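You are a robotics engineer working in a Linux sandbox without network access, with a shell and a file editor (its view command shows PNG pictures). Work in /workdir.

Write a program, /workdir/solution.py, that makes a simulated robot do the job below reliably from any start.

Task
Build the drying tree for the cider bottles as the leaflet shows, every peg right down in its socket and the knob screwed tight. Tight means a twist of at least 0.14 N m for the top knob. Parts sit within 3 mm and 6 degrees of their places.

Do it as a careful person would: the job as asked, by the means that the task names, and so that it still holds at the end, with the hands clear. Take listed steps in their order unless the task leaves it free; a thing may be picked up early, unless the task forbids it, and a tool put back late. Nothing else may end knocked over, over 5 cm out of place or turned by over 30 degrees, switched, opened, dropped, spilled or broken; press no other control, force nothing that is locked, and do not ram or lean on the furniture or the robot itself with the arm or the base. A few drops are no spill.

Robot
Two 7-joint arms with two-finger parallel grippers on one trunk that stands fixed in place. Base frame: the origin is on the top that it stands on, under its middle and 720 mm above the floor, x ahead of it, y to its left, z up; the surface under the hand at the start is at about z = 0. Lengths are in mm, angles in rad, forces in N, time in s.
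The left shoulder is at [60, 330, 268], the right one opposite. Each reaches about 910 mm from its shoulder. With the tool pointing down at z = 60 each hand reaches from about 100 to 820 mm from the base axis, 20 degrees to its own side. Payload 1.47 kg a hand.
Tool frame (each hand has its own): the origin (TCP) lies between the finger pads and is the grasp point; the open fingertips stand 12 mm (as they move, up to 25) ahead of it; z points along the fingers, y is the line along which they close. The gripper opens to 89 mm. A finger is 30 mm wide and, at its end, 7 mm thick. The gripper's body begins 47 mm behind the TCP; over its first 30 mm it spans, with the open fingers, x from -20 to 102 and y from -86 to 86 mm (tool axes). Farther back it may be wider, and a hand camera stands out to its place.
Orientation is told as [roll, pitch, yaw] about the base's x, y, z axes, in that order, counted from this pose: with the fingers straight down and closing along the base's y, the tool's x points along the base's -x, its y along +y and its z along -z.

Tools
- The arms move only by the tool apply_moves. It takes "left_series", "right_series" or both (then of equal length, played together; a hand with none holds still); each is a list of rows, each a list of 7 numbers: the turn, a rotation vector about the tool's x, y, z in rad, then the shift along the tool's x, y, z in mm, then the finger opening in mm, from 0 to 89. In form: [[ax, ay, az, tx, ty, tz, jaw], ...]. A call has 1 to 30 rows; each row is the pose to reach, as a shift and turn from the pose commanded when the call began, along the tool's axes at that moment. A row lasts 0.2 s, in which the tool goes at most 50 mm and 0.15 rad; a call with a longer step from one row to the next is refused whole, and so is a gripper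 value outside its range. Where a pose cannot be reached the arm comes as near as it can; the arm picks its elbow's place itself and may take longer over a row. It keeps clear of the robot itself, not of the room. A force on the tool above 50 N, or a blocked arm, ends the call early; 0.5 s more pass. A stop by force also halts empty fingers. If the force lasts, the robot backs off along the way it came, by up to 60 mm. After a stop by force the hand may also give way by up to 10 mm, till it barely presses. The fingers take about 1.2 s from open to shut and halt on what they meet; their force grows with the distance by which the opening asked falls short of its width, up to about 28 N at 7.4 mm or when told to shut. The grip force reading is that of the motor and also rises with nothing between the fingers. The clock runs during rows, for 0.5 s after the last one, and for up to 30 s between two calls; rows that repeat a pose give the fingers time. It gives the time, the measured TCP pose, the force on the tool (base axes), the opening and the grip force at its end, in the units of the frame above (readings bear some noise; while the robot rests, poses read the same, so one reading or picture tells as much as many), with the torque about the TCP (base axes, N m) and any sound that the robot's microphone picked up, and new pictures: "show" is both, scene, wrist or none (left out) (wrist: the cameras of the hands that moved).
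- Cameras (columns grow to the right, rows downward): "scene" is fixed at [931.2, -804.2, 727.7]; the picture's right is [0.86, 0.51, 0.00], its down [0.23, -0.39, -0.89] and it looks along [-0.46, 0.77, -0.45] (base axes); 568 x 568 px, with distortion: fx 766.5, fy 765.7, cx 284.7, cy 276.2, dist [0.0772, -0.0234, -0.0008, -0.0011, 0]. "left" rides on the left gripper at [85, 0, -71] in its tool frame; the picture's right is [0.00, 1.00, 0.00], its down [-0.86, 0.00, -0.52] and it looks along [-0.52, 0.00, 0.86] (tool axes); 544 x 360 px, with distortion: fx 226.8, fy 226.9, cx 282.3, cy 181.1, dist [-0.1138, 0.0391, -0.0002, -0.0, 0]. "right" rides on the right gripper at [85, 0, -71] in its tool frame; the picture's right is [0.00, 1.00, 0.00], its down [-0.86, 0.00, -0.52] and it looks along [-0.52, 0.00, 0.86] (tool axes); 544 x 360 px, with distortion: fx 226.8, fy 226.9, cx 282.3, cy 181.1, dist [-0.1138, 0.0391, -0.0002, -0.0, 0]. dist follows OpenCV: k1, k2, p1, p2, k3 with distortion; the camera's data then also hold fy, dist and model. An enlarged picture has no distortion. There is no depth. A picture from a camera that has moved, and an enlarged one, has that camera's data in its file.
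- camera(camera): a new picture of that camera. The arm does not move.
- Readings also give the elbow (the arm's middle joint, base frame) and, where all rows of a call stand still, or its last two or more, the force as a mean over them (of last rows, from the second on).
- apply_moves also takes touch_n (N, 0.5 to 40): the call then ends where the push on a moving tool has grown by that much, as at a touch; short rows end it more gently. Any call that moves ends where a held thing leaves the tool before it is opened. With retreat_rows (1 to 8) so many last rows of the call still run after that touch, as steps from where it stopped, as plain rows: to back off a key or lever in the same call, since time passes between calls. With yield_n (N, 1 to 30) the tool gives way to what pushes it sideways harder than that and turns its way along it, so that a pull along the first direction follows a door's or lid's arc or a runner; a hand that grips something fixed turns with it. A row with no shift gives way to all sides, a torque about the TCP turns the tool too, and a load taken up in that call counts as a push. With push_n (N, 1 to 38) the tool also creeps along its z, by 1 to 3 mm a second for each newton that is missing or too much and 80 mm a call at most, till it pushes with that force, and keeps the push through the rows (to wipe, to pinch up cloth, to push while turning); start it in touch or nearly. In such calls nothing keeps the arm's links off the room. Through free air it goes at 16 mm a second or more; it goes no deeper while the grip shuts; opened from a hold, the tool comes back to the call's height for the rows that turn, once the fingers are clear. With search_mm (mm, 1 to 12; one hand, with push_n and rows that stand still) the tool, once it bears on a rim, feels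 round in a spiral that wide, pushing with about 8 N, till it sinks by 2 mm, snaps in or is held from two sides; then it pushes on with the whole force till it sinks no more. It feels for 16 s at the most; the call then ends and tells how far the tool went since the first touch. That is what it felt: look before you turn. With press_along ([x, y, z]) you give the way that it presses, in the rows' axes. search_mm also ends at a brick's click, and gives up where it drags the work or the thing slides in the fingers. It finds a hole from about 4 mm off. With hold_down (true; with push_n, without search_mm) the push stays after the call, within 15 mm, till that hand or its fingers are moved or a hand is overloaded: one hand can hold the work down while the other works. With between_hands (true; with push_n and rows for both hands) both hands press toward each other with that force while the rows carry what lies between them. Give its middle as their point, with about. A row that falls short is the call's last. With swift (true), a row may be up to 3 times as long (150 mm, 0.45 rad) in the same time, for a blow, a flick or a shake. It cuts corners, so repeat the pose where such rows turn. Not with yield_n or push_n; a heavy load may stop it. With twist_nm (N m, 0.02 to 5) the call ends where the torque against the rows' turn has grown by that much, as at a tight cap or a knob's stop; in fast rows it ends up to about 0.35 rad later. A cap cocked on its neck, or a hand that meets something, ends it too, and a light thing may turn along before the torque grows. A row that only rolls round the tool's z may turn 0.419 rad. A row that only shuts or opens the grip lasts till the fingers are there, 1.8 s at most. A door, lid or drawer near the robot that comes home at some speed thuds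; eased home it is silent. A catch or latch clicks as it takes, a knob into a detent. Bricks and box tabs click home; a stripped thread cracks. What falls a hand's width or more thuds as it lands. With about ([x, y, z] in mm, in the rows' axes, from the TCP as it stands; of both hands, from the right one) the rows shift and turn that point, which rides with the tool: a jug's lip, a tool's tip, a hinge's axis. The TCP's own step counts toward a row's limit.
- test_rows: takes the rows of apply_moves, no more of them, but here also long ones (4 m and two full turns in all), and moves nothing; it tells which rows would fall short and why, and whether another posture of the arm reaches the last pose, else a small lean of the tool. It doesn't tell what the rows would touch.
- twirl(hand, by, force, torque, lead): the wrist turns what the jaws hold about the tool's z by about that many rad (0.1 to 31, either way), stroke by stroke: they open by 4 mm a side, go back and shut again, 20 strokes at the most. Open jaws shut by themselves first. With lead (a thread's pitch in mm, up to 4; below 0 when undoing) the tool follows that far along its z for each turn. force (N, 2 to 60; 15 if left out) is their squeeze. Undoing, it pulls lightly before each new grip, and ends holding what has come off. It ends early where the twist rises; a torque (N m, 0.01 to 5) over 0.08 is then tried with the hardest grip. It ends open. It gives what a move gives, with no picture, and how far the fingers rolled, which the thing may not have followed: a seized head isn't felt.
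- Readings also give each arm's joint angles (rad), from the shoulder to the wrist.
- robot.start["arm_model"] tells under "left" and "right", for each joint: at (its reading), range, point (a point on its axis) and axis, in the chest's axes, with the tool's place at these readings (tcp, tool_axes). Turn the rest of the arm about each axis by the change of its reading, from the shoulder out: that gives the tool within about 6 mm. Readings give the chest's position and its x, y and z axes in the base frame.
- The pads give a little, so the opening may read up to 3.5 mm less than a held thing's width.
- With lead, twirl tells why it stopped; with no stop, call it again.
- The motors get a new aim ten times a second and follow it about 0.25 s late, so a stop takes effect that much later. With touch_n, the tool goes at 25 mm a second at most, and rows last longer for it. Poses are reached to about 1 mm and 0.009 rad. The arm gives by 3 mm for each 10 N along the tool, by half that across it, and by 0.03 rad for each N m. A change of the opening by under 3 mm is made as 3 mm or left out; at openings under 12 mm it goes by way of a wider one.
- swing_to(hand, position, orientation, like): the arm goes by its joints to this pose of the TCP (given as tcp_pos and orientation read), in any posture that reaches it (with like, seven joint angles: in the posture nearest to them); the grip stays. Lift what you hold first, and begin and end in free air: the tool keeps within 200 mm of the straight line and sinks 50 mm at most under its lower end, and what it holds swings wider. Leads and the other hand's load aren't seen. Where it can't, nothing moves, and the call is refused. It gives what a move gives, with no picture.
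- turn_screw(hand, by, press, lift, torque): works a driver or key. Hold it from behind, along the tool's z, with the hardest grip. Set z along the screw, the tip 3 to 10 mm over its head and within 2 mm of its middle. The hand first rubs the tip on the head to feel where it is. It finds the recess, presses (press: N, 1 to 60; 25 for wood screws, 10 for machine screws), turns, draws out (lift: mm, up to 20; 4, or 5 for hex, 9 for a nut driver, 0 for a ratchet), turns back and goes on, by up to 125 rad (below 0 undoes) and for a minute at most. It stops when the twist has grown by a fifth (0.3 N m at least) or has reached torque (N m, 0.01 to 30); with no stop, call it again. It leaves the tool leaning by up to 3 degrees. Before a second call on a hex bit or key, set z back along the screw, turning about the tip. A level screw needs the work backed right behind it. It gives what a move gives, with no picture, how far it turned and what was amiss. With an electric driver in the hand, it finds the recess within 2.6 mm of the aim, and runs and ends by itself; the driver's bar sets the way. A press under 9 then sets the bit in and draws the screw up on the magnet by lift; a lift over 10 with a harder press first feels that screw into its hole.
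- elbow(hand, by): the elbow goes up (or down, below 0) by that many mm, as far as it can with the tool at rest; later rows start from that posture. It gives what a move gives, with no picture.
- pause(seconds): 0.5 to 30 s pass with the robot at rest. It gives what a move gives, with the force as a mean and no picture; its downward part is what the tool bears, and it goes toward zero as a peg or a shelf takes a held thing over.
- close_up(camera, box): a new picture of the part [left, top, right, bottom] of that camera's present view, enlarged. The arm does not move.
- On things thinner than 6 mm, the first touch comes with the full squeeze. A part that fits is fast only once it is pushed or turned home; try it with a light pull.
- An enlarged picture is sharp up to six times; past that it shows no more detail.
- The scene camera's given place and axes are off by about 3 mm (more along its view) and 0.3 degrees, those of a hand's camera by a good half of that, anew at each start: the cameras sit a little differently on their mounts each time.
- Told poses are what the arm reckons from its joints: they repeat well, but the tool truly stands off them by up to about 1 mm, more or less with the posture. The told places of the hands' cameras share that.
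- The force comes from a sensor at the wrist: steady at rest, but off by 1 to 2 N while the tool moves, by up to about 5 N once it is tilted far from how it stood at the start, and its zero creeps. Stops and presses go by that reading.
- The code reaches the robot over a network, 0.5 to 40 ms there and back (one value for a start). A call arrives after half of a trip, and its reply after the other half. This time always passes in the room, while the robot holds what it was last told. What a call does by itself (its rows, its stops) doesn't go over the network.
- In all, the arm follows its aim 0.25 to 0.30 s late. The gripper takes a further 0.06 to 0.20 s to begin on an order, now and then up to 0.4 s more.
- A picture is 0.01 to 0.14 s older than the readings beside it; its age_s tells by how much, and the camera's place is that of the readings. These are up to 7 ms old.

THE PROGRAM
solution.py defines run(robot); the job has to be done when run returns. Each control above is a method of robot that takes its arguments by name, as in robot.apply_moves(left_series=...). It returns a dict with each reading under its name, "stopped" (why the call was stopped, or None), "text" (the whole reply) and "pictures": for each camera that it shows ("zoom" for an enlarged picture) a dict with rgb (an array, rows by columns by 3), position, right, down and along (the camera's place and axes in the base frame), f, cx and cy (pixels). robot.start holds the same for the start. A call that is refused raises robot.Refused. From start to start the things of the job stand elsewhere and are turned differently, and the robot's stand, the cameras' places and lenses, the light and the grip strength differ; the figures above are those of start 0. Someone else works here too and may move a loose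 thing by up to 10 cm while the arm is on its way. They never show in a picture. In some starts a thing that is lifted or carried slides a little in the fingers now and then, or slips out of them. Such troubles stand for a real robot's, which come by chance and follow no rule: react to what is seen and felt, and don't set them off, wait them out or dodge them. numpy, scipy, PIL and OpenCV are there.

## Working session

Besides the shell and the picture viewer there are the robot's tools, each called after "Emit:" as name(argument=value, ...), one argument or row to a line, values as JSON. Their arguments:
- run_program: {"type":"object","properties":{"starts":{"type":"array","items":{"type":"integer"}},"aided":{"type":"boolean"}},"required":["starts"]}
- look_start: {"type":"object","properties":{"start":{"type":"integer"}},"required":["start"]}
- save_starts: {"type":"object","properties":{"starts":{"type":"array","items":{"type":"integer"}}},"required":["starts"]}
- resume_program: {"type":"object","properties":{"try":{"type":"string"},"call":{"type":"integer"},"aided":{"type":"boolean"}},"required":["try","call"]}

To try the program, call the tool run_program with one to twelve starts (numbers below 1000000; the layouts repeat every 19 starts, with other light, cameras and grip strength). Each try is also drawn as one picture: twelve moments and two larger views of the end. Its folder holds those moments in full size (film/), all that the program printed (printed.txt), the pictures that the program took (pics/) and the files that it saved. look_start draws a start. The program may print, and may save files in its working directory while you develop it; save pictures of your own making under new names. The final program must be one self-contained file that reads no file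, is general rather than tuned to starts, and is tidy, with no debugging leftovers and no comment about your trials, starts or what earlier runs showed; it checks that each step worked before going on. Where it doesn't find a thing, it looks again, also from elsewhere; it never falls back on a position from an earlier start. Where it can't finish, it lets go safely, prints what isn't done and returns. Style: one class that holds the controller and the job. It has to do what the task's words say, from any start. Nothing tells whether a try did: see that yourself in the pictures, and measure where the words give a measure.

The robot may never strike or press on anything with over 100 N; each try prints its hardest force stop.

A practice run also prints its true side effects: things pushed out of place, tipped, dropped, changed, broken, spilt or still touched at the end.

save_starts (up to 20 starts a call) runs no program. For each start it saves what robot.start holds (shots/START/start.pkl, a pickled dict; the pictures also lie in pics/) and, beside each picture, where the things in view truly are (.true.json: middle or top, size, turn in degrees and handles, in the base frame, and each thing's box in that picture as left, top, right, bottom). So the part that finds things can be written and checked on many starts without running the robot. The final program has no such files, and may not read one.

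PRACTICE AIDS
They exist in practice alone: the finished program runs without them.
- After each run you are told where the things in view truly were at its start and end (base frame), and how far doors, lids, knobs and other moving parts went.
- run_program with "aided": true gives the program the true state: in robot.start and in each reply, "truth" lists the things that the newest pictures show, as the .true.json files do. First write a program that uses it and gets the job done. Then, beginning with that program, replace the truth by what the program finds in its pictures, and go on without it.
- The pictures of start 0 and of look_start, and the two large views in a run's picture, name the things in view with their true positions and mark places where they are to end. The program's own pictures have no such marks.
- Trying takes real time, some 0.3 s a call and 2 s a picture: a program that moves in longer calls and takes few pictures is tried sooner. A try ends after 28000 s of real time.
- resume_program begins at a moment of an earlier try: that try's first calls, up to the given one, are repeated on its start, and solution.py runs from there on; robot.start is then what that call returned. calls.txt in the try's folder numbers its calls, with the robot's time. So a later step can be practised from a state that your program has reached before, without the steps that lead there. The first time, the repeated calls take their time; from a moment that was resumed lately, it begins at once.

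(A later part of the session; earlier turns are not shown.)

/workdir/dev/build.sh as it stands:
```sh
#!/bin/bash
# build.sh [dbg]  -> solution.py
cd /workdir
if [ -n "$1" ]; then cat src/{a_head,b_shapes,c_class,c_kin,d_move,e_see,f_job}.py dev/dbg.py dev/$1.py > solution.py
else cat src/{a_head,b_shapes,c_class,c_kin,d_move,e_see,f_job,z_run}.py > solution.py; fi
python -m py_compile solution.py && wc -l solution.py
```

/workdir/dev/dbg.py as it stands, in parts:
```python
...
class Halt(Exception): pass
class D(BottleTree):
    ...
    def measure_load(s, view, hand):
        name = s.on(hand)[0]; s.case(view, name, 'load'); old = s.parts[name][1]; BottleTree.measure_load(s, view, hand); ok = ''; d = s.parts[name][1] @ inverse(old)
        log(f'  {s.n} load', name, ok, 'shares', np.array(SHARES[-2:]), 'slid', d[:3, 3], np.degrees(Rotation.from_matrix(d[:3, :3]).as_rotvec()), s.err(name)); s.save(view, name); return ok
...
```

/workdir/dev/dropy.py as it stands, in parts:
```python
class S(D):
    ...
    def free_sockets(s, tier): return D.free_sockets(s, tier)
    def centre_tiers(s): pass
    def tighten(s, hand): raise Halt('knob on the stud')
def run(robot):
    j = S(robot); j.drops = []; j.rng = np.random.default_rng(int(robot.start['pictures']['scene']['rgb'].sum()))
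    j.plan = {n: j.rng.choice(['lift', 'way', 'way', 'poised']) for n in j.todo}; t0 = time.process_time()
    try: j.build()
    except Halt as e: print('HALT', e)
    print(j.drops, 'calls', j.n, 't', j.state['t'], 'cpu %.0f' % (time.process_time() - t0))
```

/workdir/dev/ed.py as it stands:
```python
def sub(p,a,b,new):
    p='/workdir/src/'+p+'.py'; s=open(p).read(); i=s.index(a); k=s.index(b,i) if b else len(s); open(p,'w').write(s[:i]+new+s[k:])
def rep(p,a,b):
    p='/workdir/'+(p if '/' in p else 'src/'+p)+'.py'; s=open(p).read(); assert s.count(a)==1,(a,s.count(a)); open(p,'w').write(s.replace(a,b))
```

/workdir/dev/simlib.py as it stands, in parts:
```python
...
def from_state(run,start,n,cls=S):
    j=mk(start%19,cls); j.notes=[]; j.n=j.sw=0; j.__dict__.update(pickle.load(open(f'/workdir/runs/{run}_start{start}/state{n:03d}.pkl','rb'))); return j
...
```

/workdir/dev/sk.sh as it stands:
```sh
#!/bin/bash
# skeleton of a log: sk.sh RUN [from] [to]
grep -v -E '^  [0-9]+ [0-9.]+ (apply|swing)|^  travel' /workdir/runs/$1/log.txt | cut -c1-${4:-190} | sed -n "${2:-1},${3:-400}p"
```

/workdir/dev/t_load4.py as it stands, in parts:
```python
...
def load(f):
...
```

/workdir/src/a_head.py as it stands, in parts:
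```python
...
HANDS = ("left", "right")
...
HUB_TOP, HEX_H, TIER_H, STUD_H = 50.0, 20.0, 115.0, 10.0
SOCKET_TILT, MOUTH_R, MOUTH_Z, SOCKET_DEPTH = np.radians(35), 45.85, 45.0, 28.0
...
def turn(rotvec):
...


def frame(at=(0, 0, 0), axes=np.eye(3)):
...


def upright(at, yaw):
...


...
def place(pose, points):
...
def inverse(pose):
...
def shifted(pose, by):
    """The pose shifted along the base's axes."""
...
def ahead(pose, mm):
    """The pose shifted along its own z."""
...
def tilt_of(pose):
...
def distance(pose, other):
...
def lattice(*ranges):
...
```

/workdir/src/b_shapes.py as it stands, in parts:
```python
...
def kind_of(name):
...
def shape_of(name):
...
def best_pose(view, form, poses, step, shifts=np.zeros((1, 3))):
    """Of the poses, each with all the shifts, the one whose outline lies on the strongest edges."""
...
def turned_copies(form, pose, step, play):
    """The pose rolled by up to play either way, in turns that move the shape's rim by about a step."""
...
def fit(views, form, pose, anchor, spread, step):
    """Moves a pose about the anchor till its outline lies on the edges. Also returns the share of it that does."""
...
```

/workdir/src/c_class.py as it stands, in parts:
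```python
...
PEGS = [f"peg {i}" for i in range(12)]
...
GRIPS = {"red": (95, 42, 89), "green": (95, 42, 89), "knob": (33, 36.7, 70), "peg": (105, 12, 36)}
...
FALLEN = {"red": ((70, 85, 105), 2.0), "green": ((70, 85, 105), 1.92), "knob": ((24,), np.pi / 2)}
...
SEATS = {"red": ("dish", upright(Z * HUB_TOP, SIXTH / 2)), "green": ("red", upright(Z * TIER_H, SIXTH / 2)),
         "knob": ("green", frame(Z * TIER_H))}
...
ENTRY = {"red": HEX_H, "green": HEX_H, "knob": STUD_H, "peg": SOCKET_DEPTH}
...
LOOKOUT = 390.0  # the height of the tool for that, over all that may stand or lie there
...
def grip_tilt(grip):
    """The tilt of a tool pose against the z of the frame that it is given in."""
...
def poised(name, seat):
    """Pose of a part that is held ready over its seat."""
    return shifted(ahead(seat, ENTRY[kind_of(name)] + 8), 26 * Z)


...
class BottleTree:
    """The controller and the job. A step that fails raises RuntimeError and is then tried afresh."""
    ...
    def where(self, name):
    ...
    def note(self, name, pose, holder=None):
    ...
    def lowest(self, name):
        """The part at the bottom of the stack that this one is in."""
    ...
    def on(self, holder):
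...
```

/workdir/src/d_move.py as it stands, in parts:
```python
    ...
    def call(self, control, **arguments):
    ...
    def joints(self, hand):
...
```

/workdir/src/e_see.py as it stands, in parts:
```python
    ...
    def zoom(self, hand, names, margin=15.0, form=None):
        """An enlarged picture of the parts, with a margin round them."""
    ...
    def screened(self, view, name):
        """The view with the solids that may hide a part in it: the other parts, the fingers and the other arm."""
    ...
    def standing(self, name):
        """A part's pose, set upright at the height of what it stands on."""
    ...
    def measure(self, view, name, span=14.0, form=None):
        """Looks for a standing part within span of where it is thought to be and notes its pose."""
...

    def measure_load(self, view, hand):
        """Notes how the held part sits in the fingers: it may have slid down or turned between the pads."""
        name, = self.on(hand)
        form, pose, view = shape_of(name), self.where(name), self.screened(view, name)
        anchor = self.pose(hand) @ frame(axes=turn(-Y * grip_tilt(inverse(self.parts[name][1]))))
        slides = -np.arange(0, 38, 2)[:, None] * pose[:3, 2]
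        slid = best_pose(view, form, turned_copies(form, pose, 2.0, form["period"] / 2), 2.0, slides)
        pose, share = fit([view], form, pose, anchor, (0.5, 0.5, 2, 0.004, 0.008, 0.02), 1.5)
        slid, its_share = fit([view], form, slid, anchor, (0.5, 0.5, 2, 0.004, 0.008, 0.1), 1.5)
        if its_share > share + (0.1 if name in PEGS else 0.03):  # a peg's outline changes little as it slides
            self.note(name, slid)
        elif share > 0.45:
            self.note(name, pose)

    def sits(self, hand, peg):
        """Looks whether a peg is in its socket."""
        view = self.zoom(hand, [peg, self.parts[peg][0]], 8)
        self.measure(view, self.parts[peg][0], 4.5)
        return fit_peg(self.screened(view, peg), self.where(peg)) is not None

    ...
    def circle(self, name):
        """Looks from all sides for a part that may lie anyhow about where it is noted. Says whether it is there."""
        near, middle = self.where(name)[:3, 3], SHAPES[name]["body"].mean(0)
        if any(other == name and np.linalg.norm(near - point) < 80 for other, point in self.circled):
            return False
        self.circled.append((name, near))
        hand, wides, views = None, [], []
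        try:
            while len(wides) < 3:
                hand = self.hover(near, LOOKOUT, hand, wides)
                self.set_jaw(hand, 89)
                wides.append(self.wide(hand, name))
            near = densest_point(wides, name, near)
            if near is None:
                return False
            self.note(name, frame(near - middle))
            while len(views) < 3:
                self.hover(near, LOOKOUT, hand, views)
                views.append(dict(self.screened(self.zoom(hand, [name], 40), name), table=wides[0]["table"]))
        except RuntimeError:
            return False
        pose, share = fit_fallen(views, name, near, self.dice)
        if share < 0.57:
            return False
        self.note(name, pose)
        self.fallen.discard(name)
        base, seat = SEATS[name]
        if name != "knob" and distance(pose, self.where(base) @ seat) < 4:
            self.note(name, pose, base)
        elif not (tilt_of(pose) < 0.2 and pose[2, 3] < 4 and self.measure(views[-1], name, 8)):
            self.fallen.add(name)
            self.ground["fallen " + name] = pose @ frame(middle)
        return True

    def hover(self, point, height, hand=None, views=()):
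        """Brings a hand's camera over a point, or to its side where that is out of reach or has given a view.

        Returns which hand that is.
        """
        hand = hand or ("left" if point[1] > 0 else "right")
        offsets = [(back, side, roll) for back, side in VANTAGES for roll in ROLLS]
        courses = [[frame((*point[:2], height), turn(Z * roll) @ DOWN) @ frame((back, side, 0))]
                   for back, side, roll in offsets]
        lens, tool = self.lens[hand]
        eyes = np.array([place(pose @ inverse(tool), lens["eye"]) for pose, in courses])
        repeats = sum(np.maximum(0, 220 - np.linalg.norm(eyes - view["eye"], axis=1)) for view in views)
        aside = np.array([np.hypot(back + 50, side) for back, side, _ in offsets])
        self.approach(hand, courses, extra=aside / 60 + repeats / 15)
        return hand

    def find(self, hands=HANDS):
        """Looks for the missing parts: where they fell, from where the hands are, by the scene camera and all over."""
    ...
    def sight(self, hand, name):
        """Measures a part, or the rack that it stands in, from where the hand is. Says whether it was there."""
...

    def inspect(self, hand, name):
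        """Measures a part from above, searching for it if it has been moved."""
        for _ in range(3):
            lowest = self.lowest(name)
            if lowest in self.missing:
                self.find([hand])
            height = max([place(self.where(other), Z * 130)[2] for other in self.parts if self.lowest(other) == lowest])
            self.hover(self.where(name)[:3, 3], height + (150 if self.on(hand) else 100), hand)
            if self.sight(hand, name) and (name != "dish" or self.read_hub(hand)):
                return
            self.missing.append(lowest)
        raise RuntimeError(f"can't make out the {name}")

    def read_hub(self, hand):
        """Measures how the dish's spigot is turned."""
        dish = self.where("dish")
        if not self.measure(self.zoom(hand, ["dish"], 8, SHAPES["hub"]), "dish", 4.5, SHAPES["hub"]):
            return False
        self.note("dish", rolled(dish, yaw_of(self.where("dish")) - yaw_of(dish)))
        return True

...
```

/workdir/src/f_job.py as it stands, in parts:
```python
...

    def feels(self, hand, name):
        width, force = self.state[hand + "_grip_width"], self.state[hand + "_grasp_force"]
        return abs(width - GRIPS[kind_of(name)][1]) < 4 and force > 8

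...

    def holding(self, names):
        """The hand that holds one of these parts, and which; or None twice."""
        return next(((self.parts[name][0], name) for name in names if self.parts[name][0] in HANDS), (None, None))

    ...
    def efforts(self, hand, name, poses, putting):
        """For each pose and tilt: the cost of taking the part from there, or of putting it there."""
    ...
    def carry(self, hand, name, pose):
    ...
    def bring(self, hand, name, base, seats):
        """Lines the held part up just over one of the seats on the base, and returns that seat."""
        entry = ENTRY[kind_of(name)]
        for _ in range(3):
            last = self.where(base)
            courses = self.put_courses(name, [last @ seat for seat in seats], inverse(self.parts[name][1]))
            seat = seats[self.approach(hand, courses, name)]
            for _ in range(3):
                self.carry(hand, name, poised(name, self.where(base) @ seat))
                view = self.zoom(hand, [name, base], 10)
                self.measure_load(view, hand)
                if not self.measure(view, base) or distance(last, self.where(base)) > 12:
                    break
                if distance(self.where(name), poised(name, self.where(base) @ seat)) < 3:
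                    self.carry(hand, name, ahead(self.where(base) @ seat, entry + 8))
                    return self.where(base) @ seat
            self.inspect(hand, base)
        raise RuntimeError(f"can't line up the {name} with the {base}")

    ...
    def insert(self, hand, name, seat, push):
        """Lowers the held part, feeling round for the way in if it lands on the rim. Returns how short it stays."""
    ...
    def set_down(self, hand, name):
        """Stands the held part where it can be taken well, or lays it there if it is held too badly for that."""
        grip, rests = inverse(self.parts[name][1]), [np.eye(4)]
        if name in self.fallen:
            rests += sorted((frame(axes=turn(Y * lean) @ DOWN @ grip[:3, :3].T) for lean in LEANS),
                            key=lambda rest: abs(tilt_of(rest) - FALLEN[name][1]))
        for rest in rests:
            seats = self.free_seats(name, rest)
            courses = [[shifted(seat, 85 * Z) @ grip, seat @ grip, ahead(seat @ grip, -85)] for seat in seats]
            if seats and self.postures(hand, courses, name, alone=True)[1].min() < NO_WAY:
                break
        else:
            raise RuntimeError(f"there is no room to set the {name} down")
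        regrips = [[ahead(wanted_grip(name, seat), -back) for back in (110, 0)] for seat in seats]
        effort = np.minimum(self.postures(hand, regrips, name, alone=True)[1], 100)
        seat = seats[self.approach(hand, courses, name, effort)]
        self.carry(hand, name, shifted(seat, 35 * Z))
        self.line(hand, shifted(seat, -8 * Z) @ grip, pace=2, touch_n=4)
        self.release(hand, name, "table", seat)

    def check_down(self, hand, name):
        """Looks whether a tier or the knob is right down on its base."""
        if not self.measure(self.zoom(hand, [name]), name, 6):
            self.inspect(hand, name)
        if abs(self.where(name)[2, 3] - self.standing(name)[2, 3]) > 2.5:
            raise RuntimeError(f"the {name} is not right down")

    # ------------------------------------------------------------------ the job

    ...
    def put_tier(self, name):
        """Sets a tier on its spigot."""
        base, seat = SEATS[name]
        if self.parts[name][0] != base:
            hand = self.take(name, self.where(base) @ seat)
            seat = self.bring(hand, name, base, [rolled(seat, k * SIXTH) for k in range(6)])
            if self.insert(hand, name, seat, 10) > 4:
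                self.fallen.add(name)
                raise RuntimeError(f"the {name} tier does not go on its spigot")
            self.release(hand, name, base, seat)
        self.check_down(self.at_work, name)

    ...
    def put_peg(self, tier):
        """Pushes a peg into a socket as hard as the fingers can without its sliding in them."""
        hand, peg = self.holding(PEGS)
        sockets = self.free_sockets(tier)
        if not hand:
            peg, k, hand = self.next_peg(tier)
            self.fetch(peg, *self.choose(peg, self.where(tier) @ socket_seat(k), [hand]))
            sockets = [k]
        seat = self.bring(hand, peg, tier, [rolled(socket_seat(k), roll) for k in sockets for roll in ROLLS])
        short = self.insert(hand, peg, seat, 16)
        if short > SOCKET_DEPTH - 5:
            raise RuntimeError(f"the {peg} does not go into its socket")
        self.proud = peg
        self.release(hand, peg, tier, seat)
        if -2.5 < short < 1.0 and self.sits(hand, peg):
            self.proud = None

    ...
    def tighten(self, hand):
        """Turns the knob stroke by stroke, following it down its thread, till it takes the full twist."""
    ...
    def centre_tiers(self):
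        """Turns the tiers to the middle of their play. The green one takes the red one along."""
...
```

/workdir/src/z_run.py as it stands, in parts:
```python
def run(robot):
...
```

```bash
cd /workdir && python - <<'E' && OMP_NUM_THREADS=1 python dev/t_load6.py | head -50
exec(open('dev/ed.py').read())
sub('e_see','    def measure_load(self, view, hand):','    def sits(self','''    def measure_load(self, view, hand):
        """Notes how the held part sits: it may have slid or turned between the pads. Says whether it was made out."""
        name, = self.on(hand)
        form, pose, view = shape_of(name), self.where(name), self.screened(view, name)
        anchor = self.pose(hand) @ frame(axes=turn(-Y * grip_tilt(inverse(self.parts[name][1]))))
        slides = lattice((0,), np.arange(-2, 3), np.arange(0, 38, 2)).reshape(-1, 3) @ anchor[:3, :3].T
        slid = best_pose(view, form, turned_copies(form, pose, 2.0, form["period"] / 2), 1.5, slides)
        (pose, share), (slid, its_share) = (
            fit([view], form, guess, anchor, (0.5, 1, 2, 0.008, 0.008, 0.1), 1.5) for guess in (pose, slid))
        if its_share > share + (0.1 if name in PEGS else 0.03):  # a peg's outline changes little as it slides
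            pose, share = slid, its_share
        if share > 0.55:
            self.note(name, pose)
        return share > 0.55

''')
E
```

```text
022_start19/case217 green True 0.57 [-2.1  1.  -0.4  0.3  0.5]
022_start24/case073 red True 0.55 [ 0.5 -2.9  4.4  1.  -1.7]
027_start20/case085 red True 0.60 [-0.7 -0.2 -0.5 -0.   0.3]
027_start21/case079 red True 0.65 [-0.3 -0.3  0.7  0.   0.6]
027_start28/case113 red False 0.41 [ -1.4  -0.4  -1.6 -14.9  -0.8]
027_start28/case121 red True 0.57 [ 0.   0.7 -1.5 -0.1  0.2]
027_start28/case129 red True 0.60 [ 0.3 -0.3 -1.9 -0.2 -0.7]
027_start28/case135 red True 0.60 [-0.5 -0.6 -2.1  0.1  0.1]
028_start110/case059 red True 0.56 [-1.2 -0.9 -1.2 -0.3  0.8]
028_start110/case061 red False 0.51 [-2.8 -2.1 -4.2 -0.3 -0.8]
029_start122/case236 knob True 0.86 [-0.6 -0.2  0.5  1.4  0.5]
033_start153/case058 red False 0.52 [-6.   0.9 33.7 -0.  -6.7]
033_start153/case061 red False 0.44 [-4.8  2.1  0.4 12.1 -6.5]
033_start154/case063 red False 0.45 [-10.4   5.5  34.1   0.3 -15.7]
033_start154/case065 red False 0.51 [ -6.4  10.   -0.5 -30.2 -16.8]
033_start156/case119 green False 0.41 [ -6.9  10.6  34.3  -6.3 -14.8]
033_start156/case125 green False 0.40 [ -8.9   8.1  34.3   0.8 -15.5]
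033_start156/case128 green False 0.33 [ -6.8  10.5   6.8  31.9 -15.3]
033_start156/case130 green False 0.38 [ -2.   12.1   7.7  26.4 -14.5]
033_start156/case136 green False 0.36 [ -3.3  11.3   7.8  27.6 -15.7]
033_start158/case113 green False 0.42 [-10.3   8.   35.8   0.2 -11.7]
033_start158/case115 green False 0.42 [-11.5   1.4   4.3 -25.  -12.7]
033_start158/case117 green False 0.39 [-13.3   0.5   3.7 -23.8 -12.7]
('red', 6, 0) 50 0.0 [2.54 0.21]
('red', 24, 0) 50 0.0 [2.56 0.2 ]
('red', 3, 0.1) 50 1.0 [3.   5.73]
('red', 12, -0.3) 50 0.0 [2.75 0.55]
('green', 6, 0) 29 0.0 [2.18 0.36]
('green', 24, 0) 29 0.0 [2.36 0.45]
('green', 3, 0.1) 29 0.0 [2.68 0.68]
('green', 12, -0.3) 29 0.0 [0.86 1.21]
('knob', 6, 0) 29 0.0 [0.33 0.45]
('knob', 24, 0) 29 0.0 [0.34 0.75]
('knob', 3, 0.1) 29 0.0 [0.38 3.97]
('knob', 12, -0.3) 29 0.0 [0.32 0.82]
```

```bash
cd /workdir && python - <<'E' && OMP_NUM_THREADS=1 python dev/t_load6.py | head -50
exec(open('dev/ed.py').read())
rep('e_see','slides = lattice((0,), np.arange(-2, 3), np.arange(0, 38, 2)).reshape(-1, 3) @ anchor[:3, :3].T','slides = lattice((-1.5, 0, 1.5), np.arange(-2, 3), np.arange(0, 38, 1.5)).reshape(-1, 3) @ anchor[:3, :3].T')
rep('e_see','(0.5, 1, 2, 0.008, 0.008, 0.1), 1.5) for guess','(1, 1, 2, 0.008, 0.012, 0.1), 2.0) for guess')
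E
```

```text
027_start20/case085 red True 0.61 [-0.6 -0.3 -0.4  0.   0.3]
027_start21/case079 red True 0.63 [-0.4  0.   0.2 -0.1  0.6]
027_start28/case121 red True 0.62 [ 0.   0.7 -1.2  0.1  0.3]
027_start28/case129 red True 0.59 [ 0.2 -0.3 -1.8 -0.2 -0.8]
027_start28/case135 red True 0.60 [-0.4 -0.6 -1.9  0.1  0.1]
028_start110/case061 red False 0.51 [-2.8 -2.1 -4.2 -0.3 -0.8]
033_start153/case058 red False 0.48 [-6.   0.9 33.7 -0.  -6.7]
033_start153/case061 red False 0.47 [-4.8  2.1  0.4 12.1 -6.5]
033_start154/case063 red False 0.51 [-10.4   5.5  34.1   0.3 -15.7]
033_start154/case065 red False 0.49 [ -6.4  10.   -0.5 -30.2 -16.8]
033_start156/case119 green False 0.42 [ -6.9  10.6  34.3  -6.3 -14.8]
033_start156/case125 green False 0.39 [ -8.9   8.1  34.3   0.8 -15.5]
033_start156/case128 green False 0.36 [ -6.8  10.5   6.8  31.9 -15.3]
033_start156/case130 green False 0.38 [ -2.   12.1   7.7  26.4 -14.5]
033_start156/case136 green False 0.40 [ -3.3  11.3   7.8  27.6 -15.7]
033_start158/case113 green False 0.44 [-10.3   8.   35.8   0.2 -11.7]
033_start158/case115 green False 0.41 [-11.5   1.4   4.3 -25.  -12.7]
033_start158/case117 green False 0.39 [-13.3   0.5   3.7 -23.8 -12.7]
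('red', 6, 0) 51 1.0 [6.   0.19]
('red', 24, 0) 51 1.0 [24.   0.2]
('red', 3, 0.1) 51 1.0 [3.   5.73]
('red', 12, -0.3) 51 1.0 [12.   17.19]
('green', 6, 0) 29 0.0 [0.04 0.03]
('green', 24, 0) 29 0.0 [0.04 0.04]
('green', 3, 0.1) 29 0.0 [0.04 0.03]
('green', 12, -0.3) 29 0.0 [0.04 0.03]
('knob', 6, 0) 29 0.0 [0.1  0.48]
('knob', 24, 0) 29 0.0 [0.13 0.77]
('knob', 3, 0.1) 29 0.0 [0.45 5.71]
('knob', 12, -0.3) 29 0.0 [0.11 0.78]
```

```bash
cd /workdir && python - <<'E'
exec(open('dev/ed.py').read())
rep('c_class','''    """Pose of a part that is held ready over its seat."""
    return shifted(ahead(seat, ENTRY[kind_of(name)] + 8), 26 * Z)''','''    """Pose of a part that is held ready over its seat, with room for it to have slid to the fingertips."""
    return shifted(ahead(seat, ENTRY[kind_of(name)] + 8), (38 if name in ("red", "green") else 26) * Z)''')
sub('f_job','    def feels(self','    def holding(self','''    def distrust(self, name, why):
        """Gives up a part's pose. If it is held it will be set down; if not, it may lie anyhow."""
        self.upset = True
        if name in FALLEN:
            self.fallen.add(name)
        raise RuntimeError(f"the {name} {why}")

    def mislay(self, name, why):
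        """Notes that a part is no longer with its holder."""
        self.note(name, upright(self.where(name)[:3, 3] * (1, 1, 0), 0.0), "table")
        if name in FALLEN:
            self.missing.append(name)
        self.distrust(name, why)

    def feels(self, hand, name):
        width, force = self.state[hand + "_grip_width"], self.state[hand + "_grasp_force"]
        return abs(width - GRIPS[kind_of(name)][1]) < 4 and force > 8

    def check_load(self, hand):
        """Feels whether the fingers still have what they hold. A grip that seems weak is felt a second time."""
        for name in self.on(hand):
            if not self.feels(hand, name):
                self.call("pause", seconds=0.6)
            if not self.feels(hand, name):
                self.way_out = shifted(self.pose(hand) if self.way_out is None else self.way_out, 70 * Z)
                self.mislay(name, f"slipped out of the {hand} hand")

''')
rep('f_job','''                self.measure_load(view, hand)
''','''                if not self.measure_load(view, hand) and name in FALLEN:
                    self.distrust(name, "hangs askew in the fingers")
''')
rep('f_job','''        self.carry(hand, name, shifted(seat, 35 * Z))
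''','''        self.carry(hand, name, shifted(seat, 48 * Z))
''')
sub('f_job','    def check_down(self','    # ------------------------------------------------------------------ the job','''    def check_down(self, hand, name):
        """Looks whether a tier or the knob is right down on its base."""
        seen = self.measure(self.zoom(hand, [name]), name, 6) or self.overlook(hand, name)
        if not seen or abs(self.where(name)[2, 3] - self.standing(name)[2, 3]) > 2.5:
            self.mislay(name, "is not right down")

''')
rep('f_job','''            if self.insert(hand, name, seat, 10) > 4:
                self.fallen.add(name)
                raise RuntimeError(f"the {name} tier does not go on its spigot")
''','''            if not -6 < self.insert(hand, name, seat, 10) < 4:
                self.distrust(name, "does not go on its spigot")
''')
rep('f_job','''        if short > SOCKET_DEPTH - 5:
''','''        if not -8 < short < SOCKET_DEPTH - 5:
''')
sub('e_see','    def inspect(self','    def read_hub(self','''    def overlook(self, hand, name):
        """Measures a part from above. Says whether it was there."""
        stack = [other for other in self.parts if self.lowest(other) == self.lowest(name)]
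        height = max(place(self.where(other), Z * 130)[2] for other in stack)
        self.hover(self.where(name)[:3, 3], height + (150 if self.on(hand) else 100), hand)
        return self.sight(hand, name) and (name != "dish" or self.read_hub(hand))

    def inspect(self, hand, name):
        """Measures a part from above, searching for it if it has been moved."""
        for _ in range(3):
            if self.lowest(name) in self.missing:
                self.find([hand])
            if self.overlook(hand, name):
                return
            self.missing.append(self.lowest(name))
        raise RuntimeError(f"can't make out the {name}")

''')
rep('e_see','hand = self.hover(near, LOOKOUT, hand, wides)','hand = self.hover(near, self.lookout(near), hand, wides)')
rep('e_see','self.hover(near, LOOKOUT, hand, views)','self.hover(near, self.lookout(near), hand, views)')
rep('e_see','''        if name != "knob" and distance(pose, self.where(base) @ seat) < 4:
''','''        if tilt_of(pose) < 0.2 and distance(pose, self.where(base) @ seat) < 4 + STUD_H * (name == "knob"):
''')
rep('e_see','''    def hover(self, point''','''    def lookout(self, point):
        """The height from which to look for a fallen part, which may have come to rest on top of the tree."""
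        over_tree = np.linalg.norm((point - self.where("dish")[:3, 3])[:2]) < 80
        return LOOKOUT + 120 * (over_tree and self.lowest("green") == "dish")

    def hover(self, point''')
E
grep -n "LOOKOUT" src/*.py; sed -n '/def take/,/def carry/p' src/f_job.py
```

```text
src/c_class.py:23:LOOKOUT = 390.0  # the height of the tool for that, over all that may stand or lie there
src/e_see.py:159:        return LOOKOUT + 120 * (over_tree and self.lowest("green") == "dish")
src/e_see.py:193:                self.spot(self.hover(point, LOOKOUT))
    def take(self, name, seat):
        """Gets a tier or the knob into a hand, held as its seat needs. Returns that hand."""
        most_tilt = 1.0
        for _ in range(12):
            hand = self.holding([name])[0]
            if not hand and name in self.fallen:
                self.pick_up(name)
            elif not hand:
                self.fetch(name, *self.choose(name, seat, HANDS, most_tilt))
            elif name in self.fallen or name == "knob" and abs(grip_tilt(inverse(self.parts[name][1]))) > 0.1:
                self.set_down(hand, name)
                most_tilt = 0.0 if name == "knob" else 1.0
                if name in self.fallen:
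                    self.missing.append(name)
                    self.find([hand])
            else:
                return hand
        raise RuntimeError(f"can't get a good hold of the {name}")

    def carry(self, hand, name, pose):
```

```bash
cd /workdir && python - <<'E'
exec(open('dev/ed.py').read())
rep('dev/dbg',"BottleTree.measure_load(s, view, hand); ok = ''; d","ok = BottleTree.measure_load(s, view, hand); d")
rep('dev/dropy',"    def centre_tiers(s): pass\n","""    def centre_tiers(s): pass
    lost = 0
    def find(s, *a):
        try: return D.find(s, *a)
        except RuntimeError as e:
            s.lost += 1
            if s.lost > 1: raise Halt(str(e))
            raise
""")
rep('dev/dropy',"    def tighten(s, hand): raise Halt('knob on the stud')\n","""    def tighten(s, hand):
        if 'knob@poised' in s.drops: return D.tighten(s, hand)
        raise Halt('knob on the stud')
""")
E
dev/build.sh dropy
```

```text
1740 solution.py
```

Emit:
run_program(
  starts=[153,154,156,158],
  aided=true,
)

```text
start 153: the program ran to its end; ended at 387 s after 190 calls; force stops 0; side effects: none; picture: runs/034_start153/film.png
truly, at the start (base frame, mm): drip dish middle [344.0, 94.0, 35.0], turned -132.0 degrees; red tier middle [270.0, -194.0, 68.0], turned -68.0 degrees; green tier middle [581.0, 35.0, 63.0], turned -130.0 degrees; bottle peg middle [91.0, -146.0, 66.0], turned 32.0 degrees; bottle peg middle [135.0, -118.0, 66.0], turned 32.0 degrees; bottle peg middle [179.0, -90.0, 66.0], turned 32.0 degrees; bottle peg middle [63.0, -102.0, 66.0], turned 32.0 degrees; bottle peg middle [107.0, -74.0, 66.0], turned 32.0 degrees; bottle peg middle [151.0, -46.0, 66.0], turned 32.0 degrees; bottle peg middle [510.0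, 213.0, 66.0], turned 68.0 degrees; bottle peg middle [529.0, 261.0, 66.0], turned 68.0 degrees; bottle peg middle [549.0, 309.0, 66.0], turned 68.0 degrees; bottle peg middle [462.0, 232.0, 66.0], turned 68.0 degrees; bottle peg middle [481.0, 280.0, 66.0], turned 68.0 degrees; bottle peg middle [501.0, 328.0, 66.0], turned 68.0 degrees; top knob middle [778.0, 249.0, 18.0], turned 18.0 degrees
truly, at the end (base frame, mm): drip dish middle [344.0, 94.0, 35.0], turned -132.0 degrees; red tier middle [344.0, 94.0, 118.0], turned -12.0 degrees; green tier middle [481.0, 146.0, 38.0], turned -149.0 degrees; bottle peg middle [91.0, -146.0, 66.0], turned 32.0 degrees; bottle peg middle [135.0, -118.0, 66.0], turned 32.0 degrees; bottle peg middle [179.0, -90.0, 66.0], turned 32.0 degrees; bottle peg middle [63.0, -102.0, 66.0], turned 32.0 degrees; bottle peg middle [107.0, -74.0, 66.0], turned 32.0 degrees; bottle peg middle [151.0, -46.0, 66.0], turned 32.0 degrees; bottle peg middle [510.0, 213.0, 66.0], turned 68.0 degrees; bottle peg middle [529.0, 261.0, 66.0], turned 68.0 degrees; bottle peg middle [549.0, 309.0, 66.0], turned 68.0 degrees; bottle peg middle [462.0, 232.0, 66.0], turned 68.0 degrees; bottle peg middle [481.0, 281.0, 66.0], turned 68.0 degrees; bottle peg middle [501.0, 329.0, 66.0], turned 68.0 degrees; top knob middle [778.0, 249.0, 18.0], turned 18.0 degrees
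Setback: the green slipped out of the left hand
Setback: the green is not where it was
Setback: the green is not where it was
Setback: the green is not where it was
Setback: the green is not where it was
Setback: the left arm finds no free way
Setback: the left arm finds no free way
Setback: the left arm finds no free way
Not done: the green tier, the knob, the green tier's pegs, centring the tiers, parking the hands
['red@lift', 'green@way'] calls 190 t 386.5 cpu 143

start 154: the program ran to its end; ended at 202 s after 125 calls; force stops 0; side effects: none; picture: runs/034_start154/film.png
truly, at the start (base frame, mm): drip dish middle [342.0, 107.0, 35.0], turned -144.0 degrees; red tier middle [294.0, -175.0, 68.0], turned -69.0 degrees; green tier middle [653.0, 153.0, 63.0], turned 165.0 degrees; bottle peg middle [150.0, -130.0, 66.0], turned 54.0 degrees; bottle peg middle [180.0, -88.0, 66.0], turned 54.0 degrees; bottle peg middle [211.0, -46.0, 66.0], turned 54.0 degrees; bottle peg middle [108.0, -99.0, 66.0], turned 54.0 degrees; bottle peg middle [138.0, -57.0, 66.0], turned 54.0 degrees; bottle peg middle [169.0, -15.0, 66.0], turned 54.0 degrees; bottle peg middle [523.0, 243.0, 66.0], turned 25.0 degrees; bottle peg middle [570.0, 266.0, 66.0], turned 25.0 degrees; bottle peg middle [617.0, 288.0, 66.0], turned 25.0 degrees; bottle peg middle [501.0, 290.0, 66.0], turned 25.0 degrees; bottle peg middle [548.0, 313.0, 66.0], turned 25.0 degrees; bottle peg middle [595.0, 335.0, 66.0], turned 25.0 degrees; top knob middle [696.0, 367.0, 18.0], turned 76.0 degrees
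truly, at the end (base frame, mm): drip dish middle [384.0, 59.0, 35.0], turned -143.0 degrees; red tier middle [383.0, 59.0, 118.0], turned -23.0 degrees; green tier middle [621.0, 230.0, 38.0], turned 154.0 degrees; bottle peg middle [150.0, -130.0, 66.0], turned 54.0 degrees; bottle peg middle [180.0, -88.0, 66.0], turned 54.0 degrees; bottle peg middle [211.0, -46.0, 66.0], turned 54.0 degrees; bottle peg middle [108.0, -99.0, 66.0], turned 54.0 degrees; bottle peg middle [138.0, -57.0, 66.0], turned 54.0 degrees; bottle peg middle [169.0, -15.0, 66.0], turned 54.0 degrees; bottle peg middle [523.0, 243.0, 66.0], turned 25.0 degrees; bottle peg middle [568.0, 268.0, 66.0], turned 32.0 degrees; bottle peg middle [617.0, 288.0, 66.0], turned 25.0 degrees; bottle peg middle [501.0, 290.0, 66.0], turned 25.0 degrees; bottle peg middle [548.0, 313.0, 66.0], turned 25.0 degrees; bottle peg middle [595.0, 335.0, 66.0], turned 25.0 degrees; top knob middle [696.0, 367.0, 18.0], turned 76.0 degrees
Setback: the dish is not where it was
Setback: the green slipped out of the left hand
Setback: the right arm finds no free way
Setback: the right arm finds no free way
Setback: the right arm finds no free way
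Setback: the right arm finds no free way
Setback: the right arm finds no free way
Setback: the right arm finds no free way
Setback: the right arm finds no free way
Not done: the green tier, the knob, the green tier's pegs, centring the tiers, parking the hands
['red@lift', 'green@way'] calls 125 t 201.5 cpu 44

start 156: the program ran to its end; ended at 310 s after 167 calls; force stops 0; side effects: none; picture: runs/034_start156/film.png
truly, at the start (base frame, mm): drip dish middle [411.0, 157.0, 35.0], turned -50.0 degrees; red tier middle [284.0, -91.0, 68.0], turned 155.0 degrees; green tier middle [690.0, 427.0, 63.0], turned -21.0 degrees; bottle peg middle [119.0, 25.0, 66.0], turned 14.0 degrees; bottle peg middle [170.0, 37.0, 66.0], turned 14.0 degrees; bottle peg middle [220.0, 49.0, 66.0], turned 14.0 degrees; bottle peg middle [107.0, 75.0, 66.0], turned 14.0 degrees; bottle peg middle [158.0, 88.0, 66.0], turned 14.0 degrees; bottle peg middle [208.0, 100.0, 66.0], turned 14.0 degrees; bottle peg middle [476.0, 421.0, 66.0], turned 48.0 degrees; bottle peg middle [511.0, 460.0, 66.0], turned 48.0 degrees; bottle peg middle [546.0, 498.0, 66.0], turned 48.0 degrees; bottle peg middle [438.0, 456.0, 66.0], turned 48.0 degrees; bottle peg middle [473.0, 495.0, 66.0], turned 48.0 degrees; bottle peg middle [508.0, 533.0, 66.0], turned 48.0 degrees; top knob middle [663.0, 287.0, 18.0], turned 27.0 degrees
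truly, at the end (base frame, mm): drip dish middle [411.0, 157.0, 35.0], turned -50.0 degrees; red tier middle [411.0, 157.0, 118.0], turned 130.0 degrees; green tier middle [412.0, 157.0, 228.0], turned -80.0 degrees; bottle peg middle [119.0, 25.0, 66.0], turned 14.0 degrees; bottle peg middle [170.0, 37.0, 66.0], turned 14.0 degrees; bottle peg middle [220.0, 49.0, 66.0], turned 14.0 degrees; bottle peg middle [107.0, 75.0, 66.0], turned 14.0 degrees; bottle peg middle [158.0, 88.0, 66.0], turned 14.0 degrees; bottle peg middle [208.0, 100.0, 66.0], turned 14.0 degrees; bottle peg middle [476.0, 421.0, 66.0], turned 48.0 degrees; bottle peg middle [511.0, 460.0, 66.0], turned 48.0 degrees; bottle peg middle [546.0, 498.0, 66.0], turned 48.0 degrees; bottle peg middle [438.0, 456.0, 66.0], turned 48.0 degrees; bottle peg middle [473.0, 495.0, 66.0], turned 48.0 degrees; bottle peg middle [508.0, 533.0, 66.0], turned 48.0 degrees; top knob middle [663.0, 287.0, 18.0], turned 27.0 degrees
Setback: the red slipped out of the left hand
Setback: the knob or its place is out of reach
Setback: the knob or its place is out of reach
Setback: the knob or its place is out of reach
Setback: the knob or its place is out of reach
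Setback: the knob or its place is out of reach
Setback: the knob or its place is out of reach
Setback: the knob or its place is out of reach
Setback: the knob or its place is out of reach
Not done: the knob, the green tier's pegs, centring the tiers, parking the hands
['red@way', 'green@lift'] calls 167 t 310.3 cpu 86

start 158: the program ran to its end; ended at 179 s after 114 calls; force stops 0; side effects: none; picture: runs/034_start158/film.png
truly, at the start (base frame, mm): drip dish middle [392.0, 116.0, 35.0], turned 52.0 degrees; red tier middle [260.0, -221.0, 68.0], turned 60.0 degrees; green tier middle [676.0, 153.0, 63.0], turned -140.0 degrees; bottle peg middle [156.0, -88.0, 66.0], turned 27.0 degrees; bottle peg middle [202.0, -64.0, 66.0], turned 27.0 degrees; bottle peg middle [248.0, -40.0, 66.0], turned 27.0 degrees; bottle peg middle [132.0, -42.0, 66.0], turned 27.0 degrees; bottle peg middle [178.0, -18.0, 66.0], turned 27.0 degrees; bottle peg middle [224.0, 6.0, 66.0], turned 27.0 degrees; bottle peg middle [557.0, 295.0, 66.0], turned 26.0 degrees; bottle peg middle [603.0, 318.0, 66.0], turned 26.0 degrees; bottle peg middle [650.0, 341.0, 66.0], turned 26.0 degrees; bottle peg middle [534.0, 342.0, 66.0], turned 26.0 degrees; bottle peg middle [580.0, 365.0, 66.0], turned 26.0 degrees; bottle peg middle [627.0, 388.0, 66.0], turned 26.0 degrees; top knob middle [727.0, 275.0, 18.0], turned 93.0 degrees
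truly, at the end (base frame, mm): drip dish middle [392.0, 116.0, 35.0], turned 52.0 degrees; red tier middle [392.0, 117.0, 118.0], turned 112.0 degrees; green tier middle [702.0, 283.0, 38.0], turned 31.0 degrees; bottle peg middle [156.0, -88.0, 66.0], turned 27.0 degrees; bottle peg middle [202.0, -64.0, 66.0], turned 27.0 degrees; bottle peg middle [248.0, -40.0, 66.0], turned 27.0 degrees; bottle peg middle [132.0, -42.0, 66.0], turned 27.0 degrees; bottle peg middle [178.0, -18.0, 66.0], turned 27.0 degrees; bottle peg middle [224.0, 6.0, 66.0], turned 27.0 degrees; bottle peg middle [557.0, 295.0, 66.0], turned 26.0 degrees; bottle peg middle [603.0, 318.0, 66.0], turned 26.0 degrees; bottle peg middle [650.0, 341.0, 66.0], turned 26.0 degrees; bottle peg middle [534.0, 342.0, 66.0], turned 26.0 degrees; bottle peg middle [580.0, 365.0, 66.0], turned 26.0 degrees; bottle peg middle [627.0, 388.0, 66.0], turned 26.0 degrees; top knob middle [754.0, 274.0, 18.0], turned 85.0 degrees
Setback: the green slipped out of the left hand
Setback: the right arm finds no free way
Setback: the right arm finds no free way
Setback: the right arm finds no free way
Setback: the right arm finds no free way
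Setback: the right arm finds no free way
Setback: the right arm finds no free way
Setback: the right arm finds no free way
Not done: the green tier, the knob, the green tier's pegs, centring the tiers, parking the hands
['red@lift', 'green@way'] calls 114 t 179.3 cpu 44
```

```bash
cd /workdir; for s in 156 158 154; do echo "== $s"; dev/sk.sh 034_start$s 1 400 170 | grep -v -E 'measure dish|densest' | tail -n 42 | head -n 26; done
```

```text
== 156
154 t=288.9 release left green red
  157 measure green True share 0.93 [412.79 157.27 165.36] yaw -79.9 moved [0.18 0.45 0.54] err [ 0.67  0.36 -0.14] yaw 0.1 tilt 0.1/0
157 t=292.0 put_knob
157 t=292.0 take knob
157 FAIL in take: the knob or its place is out of reach
157 FAIL in put_knob: the knob or its place is out of reach
157 t=292.0 back_out
158 t=294.7 put_knob
158 t=294.7 take knob
158 FAIL in take: the knob or its place is out of reach
158 FAIL in put_knob: the knob or its place is out of reach
158 t=294.7 back_out
159 t=296.5 put_knob
159 t=296.5 take knob
159 FAIL in take: the knob or its place is out of reach
159 FAIL in put_knob: the knob or its place is out of reach
159 t=296.5 back_out
160 t=298.2 put_knob
160 t=298.2 take knob
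160 FAIL in take: the knob or its place is out of reach
160 FAIL in put_knob: the knob or its place is out of reach
160 t=298.2 back_out
161 t=300.0 put_knob
161 t=300.0 take knob
161 FAIL in take: the knob or its place is out of reach
161 FAIL in put_knob: the knob or its place is out of reach
== 158
101 t=163.1 put_tier green
101 t=163.1 take green
101 t=163.1 pick_up green
102 FAIL in pick_up: the right arm finds no free way
102 FAIL in take: the right arm finds no free way
102 FAIL in put_tier: the right arm finds no free way
102 t=164.4 back_out
103 t=165.5 put_tier green
103 t=165.5 take green
103 t=165.5 pick_up green
104 FAIL in pick_up: the right arm finds no free way
104 FAIL in take: the right arm finds no free way
104 FAIL in put_tier: the right arm finds no free way
104 t=166.7 back_out
105 t=167.8 put_tier green
105 t=167.8 take green
105 t=167.8 pick_up green
106 FAIL in pick_up: the right arm finds no free way
106 FAIL in take: the right arm finds no free way
106 FAIL in put_tier: the right arm finds no free way
106 t=169.0 back_out
107 t=170.1 put_tier green
107 t=170.1 take green
107 t=170.1 pick_up green
108 FAIL in pick_up: the right arm finds no free way
108 FAIL in take: the right arm finds no free way
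== 154
112 t=185.1 put_tier green
112 t=185.1 take green
112 t=185.1 pick_up green
113 FAIL in pick_up: the right arm finds no free way
113 FAIL in take: the right arm finds no free way
113 FAIL in put_tier: the right arm finds no free way
113 t=186.4 back_out
114 t=187.5 put_tier green
114 t=187.5 take green
114 t=187.5 pick_up green
115 FAIL in pick_up: the right arm finds no free way
115 FAIL in take: the right arm finds no free way
115 FAIL in put_tier: the right arm finds no free way
115 t=188.9 back_out
116 t=190.0 put_tier green
116 t=190.0 take green
116 t=190.0 pick_up green
117 FAIL in pick_up: the right arm finds no free way
117 FAIL in take: the right arm finds no free way
117 FAIL in put_tier: the right arm finds no free way
117 t=191.3 back_out
118 t=192.4 put_tier green
118 t=192.4 take green
118 t=192.4 pick_up green
119 FAIL in pick_up: the right arm finds no free way
119 FAIL in take: the right arm finds no free way
```

```bash
cd /workdir && grep -E 'leaflet' runs/034_start156/log.txt runs/033_start156/log.txt runs/030_start137/log.txt; cat > dev/t_state.py <<'E'
exec(open('/workdir/dev/lib.py').read())
def state_job(run,n):
    """Job object at a dumped state, with the arms at the logged joints."""
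    import re
    start=int(run.split('start')[1]); st=pickle.load(open(f'/workdir/shots/{start%19}/start.pkl','rb'))
    class R(Rb): pass
    r=R(); r.start=st; j=BottleTree(r); j.__dict__.update(pickle.load(open(f'/workdir/runs/{run}/state{n:03d}.pkl','rb')))
    return j
E
ls shots | tr '\n' ' '; ls runs/034_start156/state*; ls runs/034_start156/case*; cat dev/simlib.py | head -60
```

```text
runs/034_start156/log.txt:  leaflet share 0.95 (array([463.94, 547.39,   0.  ]), np.float64(-44.87856148830293))
runs/033_start156/log.txt:  leaflet share 0.95 (array([463.95, 547.4 ,   0.  ]), np.float64(-44.8775041817828))
0 1 10 11 12 13 14 15 16 17 18 2 3 4 5 6 7 8 9 runs/034_start156/state000.pkl
runs/034_start156/state051.pkl
runs/034_start156/state067.pkl
runs/034_start156/state069.pkl
runs/034_start156/state084.pkl
runs/034_start156/state093.pkl
runs/034_start156/state099.pkl
runs/034_start156/state135.pkl
runs/034_start156/state157.pkl
runs/034_start156/state158.pkl
runs/034_start156/state159.pkl
runs/034_start156/state160.pkl
runs/034_start156/state161.pkl
runs/034_start156/state162.pkl
runs/034_start156/state163.pkl
runs/034_start156/state164.pkl
runs/034_start156/case003_miss.pkl
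runs/034_start156/case005_miss.pkl
runs/034_start156/case006_miss.pkl
runs/034_start156/case130_load.pkl
runs/034_start156/case150_load.pkl
runs/034_start156/case152_load.pkl
exec(open('/workdir/dev/t_plan.py').read().split('for i in map')[0])
def from_state(run,start,n,cls=S):
    j=mk(start%19,cls); j.notes=[]; j.n=j.sw=0; j.__dict__.update(pickle.load(open(f'/workdir/runs/{run}_start{start}/state{n:03d}.pkl','rb'))); return j
def park(j,h):
    w=j.at_work; j.at_work=h; j.make_way(h,[]); j.at_work=w
```

```bash
cd /workdir && cat dev/t_plan.py; cat > dev/t_156.py <<'E'
exec(open('/workdir/dev/simlib.py').read())
j=from_state('034',156,157); print(j.upset,j.fallen,len(j.shunned),{k:(v[0],j.where(k)[:3,3].round()) for k,v in j.parts.items() if 'peg' not in k})
seat=j.where('green')@SEATS['knob'][1]
for h in HANDS: print(h,'take',j.efforts(h,'knob',[j.where('knob')],False)[0].round(),'put',j.efforts(h,'knob',[seat],True)[0].round())
j=from_state('034',156,0); print({k:(v[0],j.where(k)[:3,3].round()) for k,v in j.parts.items() if 'peg' not in k})
E
OMP_NUM_THREADS=1 python dev/t_156.py; dev/sk.sh 034_start156 1 60 170 | grep -v 'measure dish' | head -50
```

```text
exec(open('dev/lib.py').read())
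class S(BottleTree):
    notes=None
    def setq(s,h,q):
        T=s.tool_at(h,q)[0]; s.state[h+'_joint angles']=q; s.state[h+'_tcp_pos']=T[:3,3]; s.state[h+'_orientation']=Rotation.from_matrix(T[:3,:3]@DOWN).as_euler('xyz')
    def call(s,c,**a):
        s.n+=1
        if c=='swing_to':
            h=a['hand']; C,r=s.hull(h,np.linspace(s.joints(h),a['like'],12)); s.near=min(getattr(s,'near',99),(gap_to_capsules(C,s.leaflet)-r)[:,6:].min())
        if c=='swing_to': s.setq(a['hand'],np.array(a['like'])); s.sw+=1
        if c=='apply_moves':
            h='left' if 'left_series' in a else 'right'; P=s.pose(h); q=s.joints(h)[None]
            r=np.array(a[h+'_series'][-1]); q,ok=s.solve(h,(P@frame(r[3:6],turn(r[:3])))[None],q,15); s.setq(h,q[0])
            s.state[h+'_grip_width']=r[6] if r[6] else s.w; s.state[h+'_grasp_force']=25
        return dict(s.state,stopped=None,text='torque asked')
    def screened(s,v,n): return v
    def zoom(s,*a,**k): return dict(axes=np.eye(3))
    def measure(s,*a,**k): return True
    measure_load=measure_lean=measure
    def sits(s,h,p): return True
    def find_leaflet(s): p=pickle.load(open(f'/workdir/tmp/leaf{s.layout}.pkl','rb')); s.leaflet=placed(upright((*p[:2,3],0),yaw_of(p)),SHAPES['leaflet']['hull']); s.parks={h:s.parking(h) for h in HANDS}
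    def calibrate(s,hand):
        for pose in s.round_dish(hand): s.move(hand,pose)
        s.calibrated.add(hand)
    def fetch(s,n,h,t): s.w=GRIPS[kind_of(n)][1]; s.notes.append(f'{h[0].upper()}{n.replace("peg ","")}'+(f'/{t}' if t else '')); BottleTree.fetch(s,n,h,t)
    def push_down(s,h,seat,grip,push):
        s.move(h,seat@grip)
        if push==28 and abs(grip_tilt(grip))>0.1: s.notes.append('p%.1f'%grip_tilt(grip))
        return 1.2 if push==16 else 0
    def travel(s,h,courses,joints,cost):
        try: i=BottleTree.travel(s,h,courses,joints,cost)
        except RuntimeError:
            k=cost.argmin(); o=HANDS[h=='left']; print('travel',s.notes,h,np.sort(cost)[:3],joints[k,0],courses[k][0][:3,3],s.clearance(h,np.vstack([s.joints(h),joints[k]])),s.joints(o),s.postures(h,courses,(s.on(h)+[None])[0],alone=True)[1].min()); raise
        if cost[i]>10: s.notes.append(f'[{cost[i]:.0f}]')
        return i
    def twist_of(s,t): return 0.05
for i in map(int,sys.argv[1:]):
    j=mk(i,S); j.layout=i; j.near=99; j.notes=[]; j.n=j.sw=0; P=true_poses(truth_of(i))
    if len(P)<6: P=true_poses(pickle.load(open(f'tmp/truth{i}.pkl','rb')))
    for n,p in P.items(): j.note(n,p); j.ground[n]=p
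    j.missing=[]; t0=time.time()
    j.build()
    print(i,'%.0fs'%(time.time()-t0),j.n,j.sw,'leaf %.0f'%j.near,' '.join(j.notes),flush=True)
True set() 1 {'dish': ('table', array([413., 157.,  -0.])), 'red': ('dish', array([413., 157.,  50.])), 'green': ('red', array([413., 157., 165.])), 'knob': ('table', array([996., 598.,   8.])), 'rack 0': ('table', array([493., 479.,  -0.])), 'rack 1': ('table', array([166.,  61.,  -1.]))}
left take [1002. 1002. 1002. 1003. 1003. 1004.] put [   0.    2.    2. 1021. 1021. 1035.]
right take [1002. 1002. 1002. 1003. 1003. 1004.] put [   1.    2.    2. 1021. 1021. 1006.]
{'dish': ('table', array([    0.,     0., -5000.])), 'red': ('table', array([    0.,     0., -5000.])), 'green': ('table', array([    0.,     0., -5000.])), 'knob': ('table', array([    0.,     0., -5000.])), 'rack 0': ('table', array([    0.,     0., -5000.])), 'rack 1': ('table', array([    0.,     0., -5000.]))}
0 t=0.0 find ('left', 'right')
  3 measure red False share 0.24 [375. 645.   0.] yaw 0.0 moved [0. 0. 0.] err [ 91.  736.   -0.5] yaw 25.0 tilt 0.0/0
  4 measure green True share 0.91 [690.   428.94  -0.12] yaw -21.3 moved [-0.   -6.06 -0.12] err [ 0.06  1.86 -0.62] yaw -0.3 tilt 0.1/0
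  5 measure knob False share 0.49 [870. 590.   0.] yaw 0.0 moved [0. 0. 0.] err [207. 303.   0.] yaw 3.0 tilt 0.0/0
  6 measure knob False share 0.33 [475. 555.   0.] yaw 0.0 moved [0. 0. 0.] err [-188.  268.    0.] yaw 3.0 tilt 0.0/0
  7 measure knob True share 0.53 [995.67 597.67   8.36] yaw -6.5 moved [25.67 -2.33  8.36] err [332.66 310.67   8.36] yaw -3.5 tilt 0.0/0
  8 measure rack 0 True share 0.92 [492.91 478.77  -0.01] yaw 47.6 moved [-2.09  3.77 -0.01] 
  13 measure red True share 0.94 [284.55 -88.61   1.19] yaw -24.7 moved [ -0.45 -13.61   1.19] err [0.57 2.35 0.69] yaw 0.3 tilt 0.0/0
  23 measure rack 1 True share 0.85 [166.06  60.75  -0.66] yaw 13.6 moved [ 1.06  0.75 -0.66] 
  leaflet share 0.95 (array([463.94, 547.39,   0.  ]), np.float64(-44.87856148830293))
24 t=25.2 calibrate left
mount [-0.08 -0.37  0.52] [-3.39 -2.27 -1.17]
35 t=46.5 calibrate right
mount [-0.03  1.13  2.99] [-1.67 -0.09 -0.02]
48 t=69.8 inspect right dish
51 t=72.1 put_tier red
51 t=72.1 take red
51 t=72.1 fetch red left 0.0
  57 measure red True share 0.87 [285.19 -91.79   0.18] yaw -24.5 moved [ 0.64 -3.18 -1.02] err [ 1.19 -0.63 -0.32] yaw 0.5 tilt 0.1/0
  59 measure red True share 0.87 [285.52 -91.54   0.15] yaw -24.6 moved [ 0.33  0.25 -0.02] err [ 1.42 -0.37 -0.35] yaw 0.4 tilt 0.2/0
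DROP red way [336.49   9.74  87.66]
  67 96.5 pause r {'seconds': 0.6} [300.8, -570.7, 420.0] [-0.002, -0.004, 2.357] F [0.0, 0.1, -0.3] w 88.8 0.0 
67 SLIP the red slipped out of the left hand .14, -0.3]
right_moment: [-0.02, -0.01, -0.01]
right_grip_width: 88.8
right_grasp_force: 0.0
right_joint angles: [-0.761, -0.41, -0.019, 1.887, -0.005, 1.669, 0.007]
right_elbow: [10.0, -283.1, 557.9]
chest position: [-0.0, -0.1, 268.1]
chest axes: [[1.0, 0.0, 0.0], [0.0, 1.0, 0.0], [0.0, 0.0, 1.0]]
67 FAIL in put_tier: the red slipped out of the left hand
67 t=96.5 back_out
69 t=99.6 find
69 t=99.6 circle red
  densest red [336.45   8.68   0.  ] [226.45 -81.32  39.  ]
  fit_fallen 1 red [226.45 -81.32  39.  ] share 0.85 [257.01 -60.65  58.88] tilt 110
  circle True [257.01 -60.65  58.88] err [ 0.23 -0.46 -0.52] yaw -0.3 tilt 110.3/110 {'red'}
84 t=118.1 put_tier red
84 t=118.1 take red
84 t=118.1 pick_up red
93 t=161.6 set_down left red
97 t=173.5 release left red table
99 t=176.7 find
99 t=176.7 circle red
  densest red [225.06 -84.43  -1.  ] [225.06 -84.43  51.  ]
  fit_fallen 2 red [225.06 -84.43  51.  ] share 0.86 [226.17 -84.61  -0.44] tilt 0
  116 measure red True share 0.90 [226.46 -84.06   0.01] yaw -29.9 moved [0.29 0.55 0.45] err [ 0.48 -0.04 -0.49] yaw 0.1 tilt 0.0/0
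```

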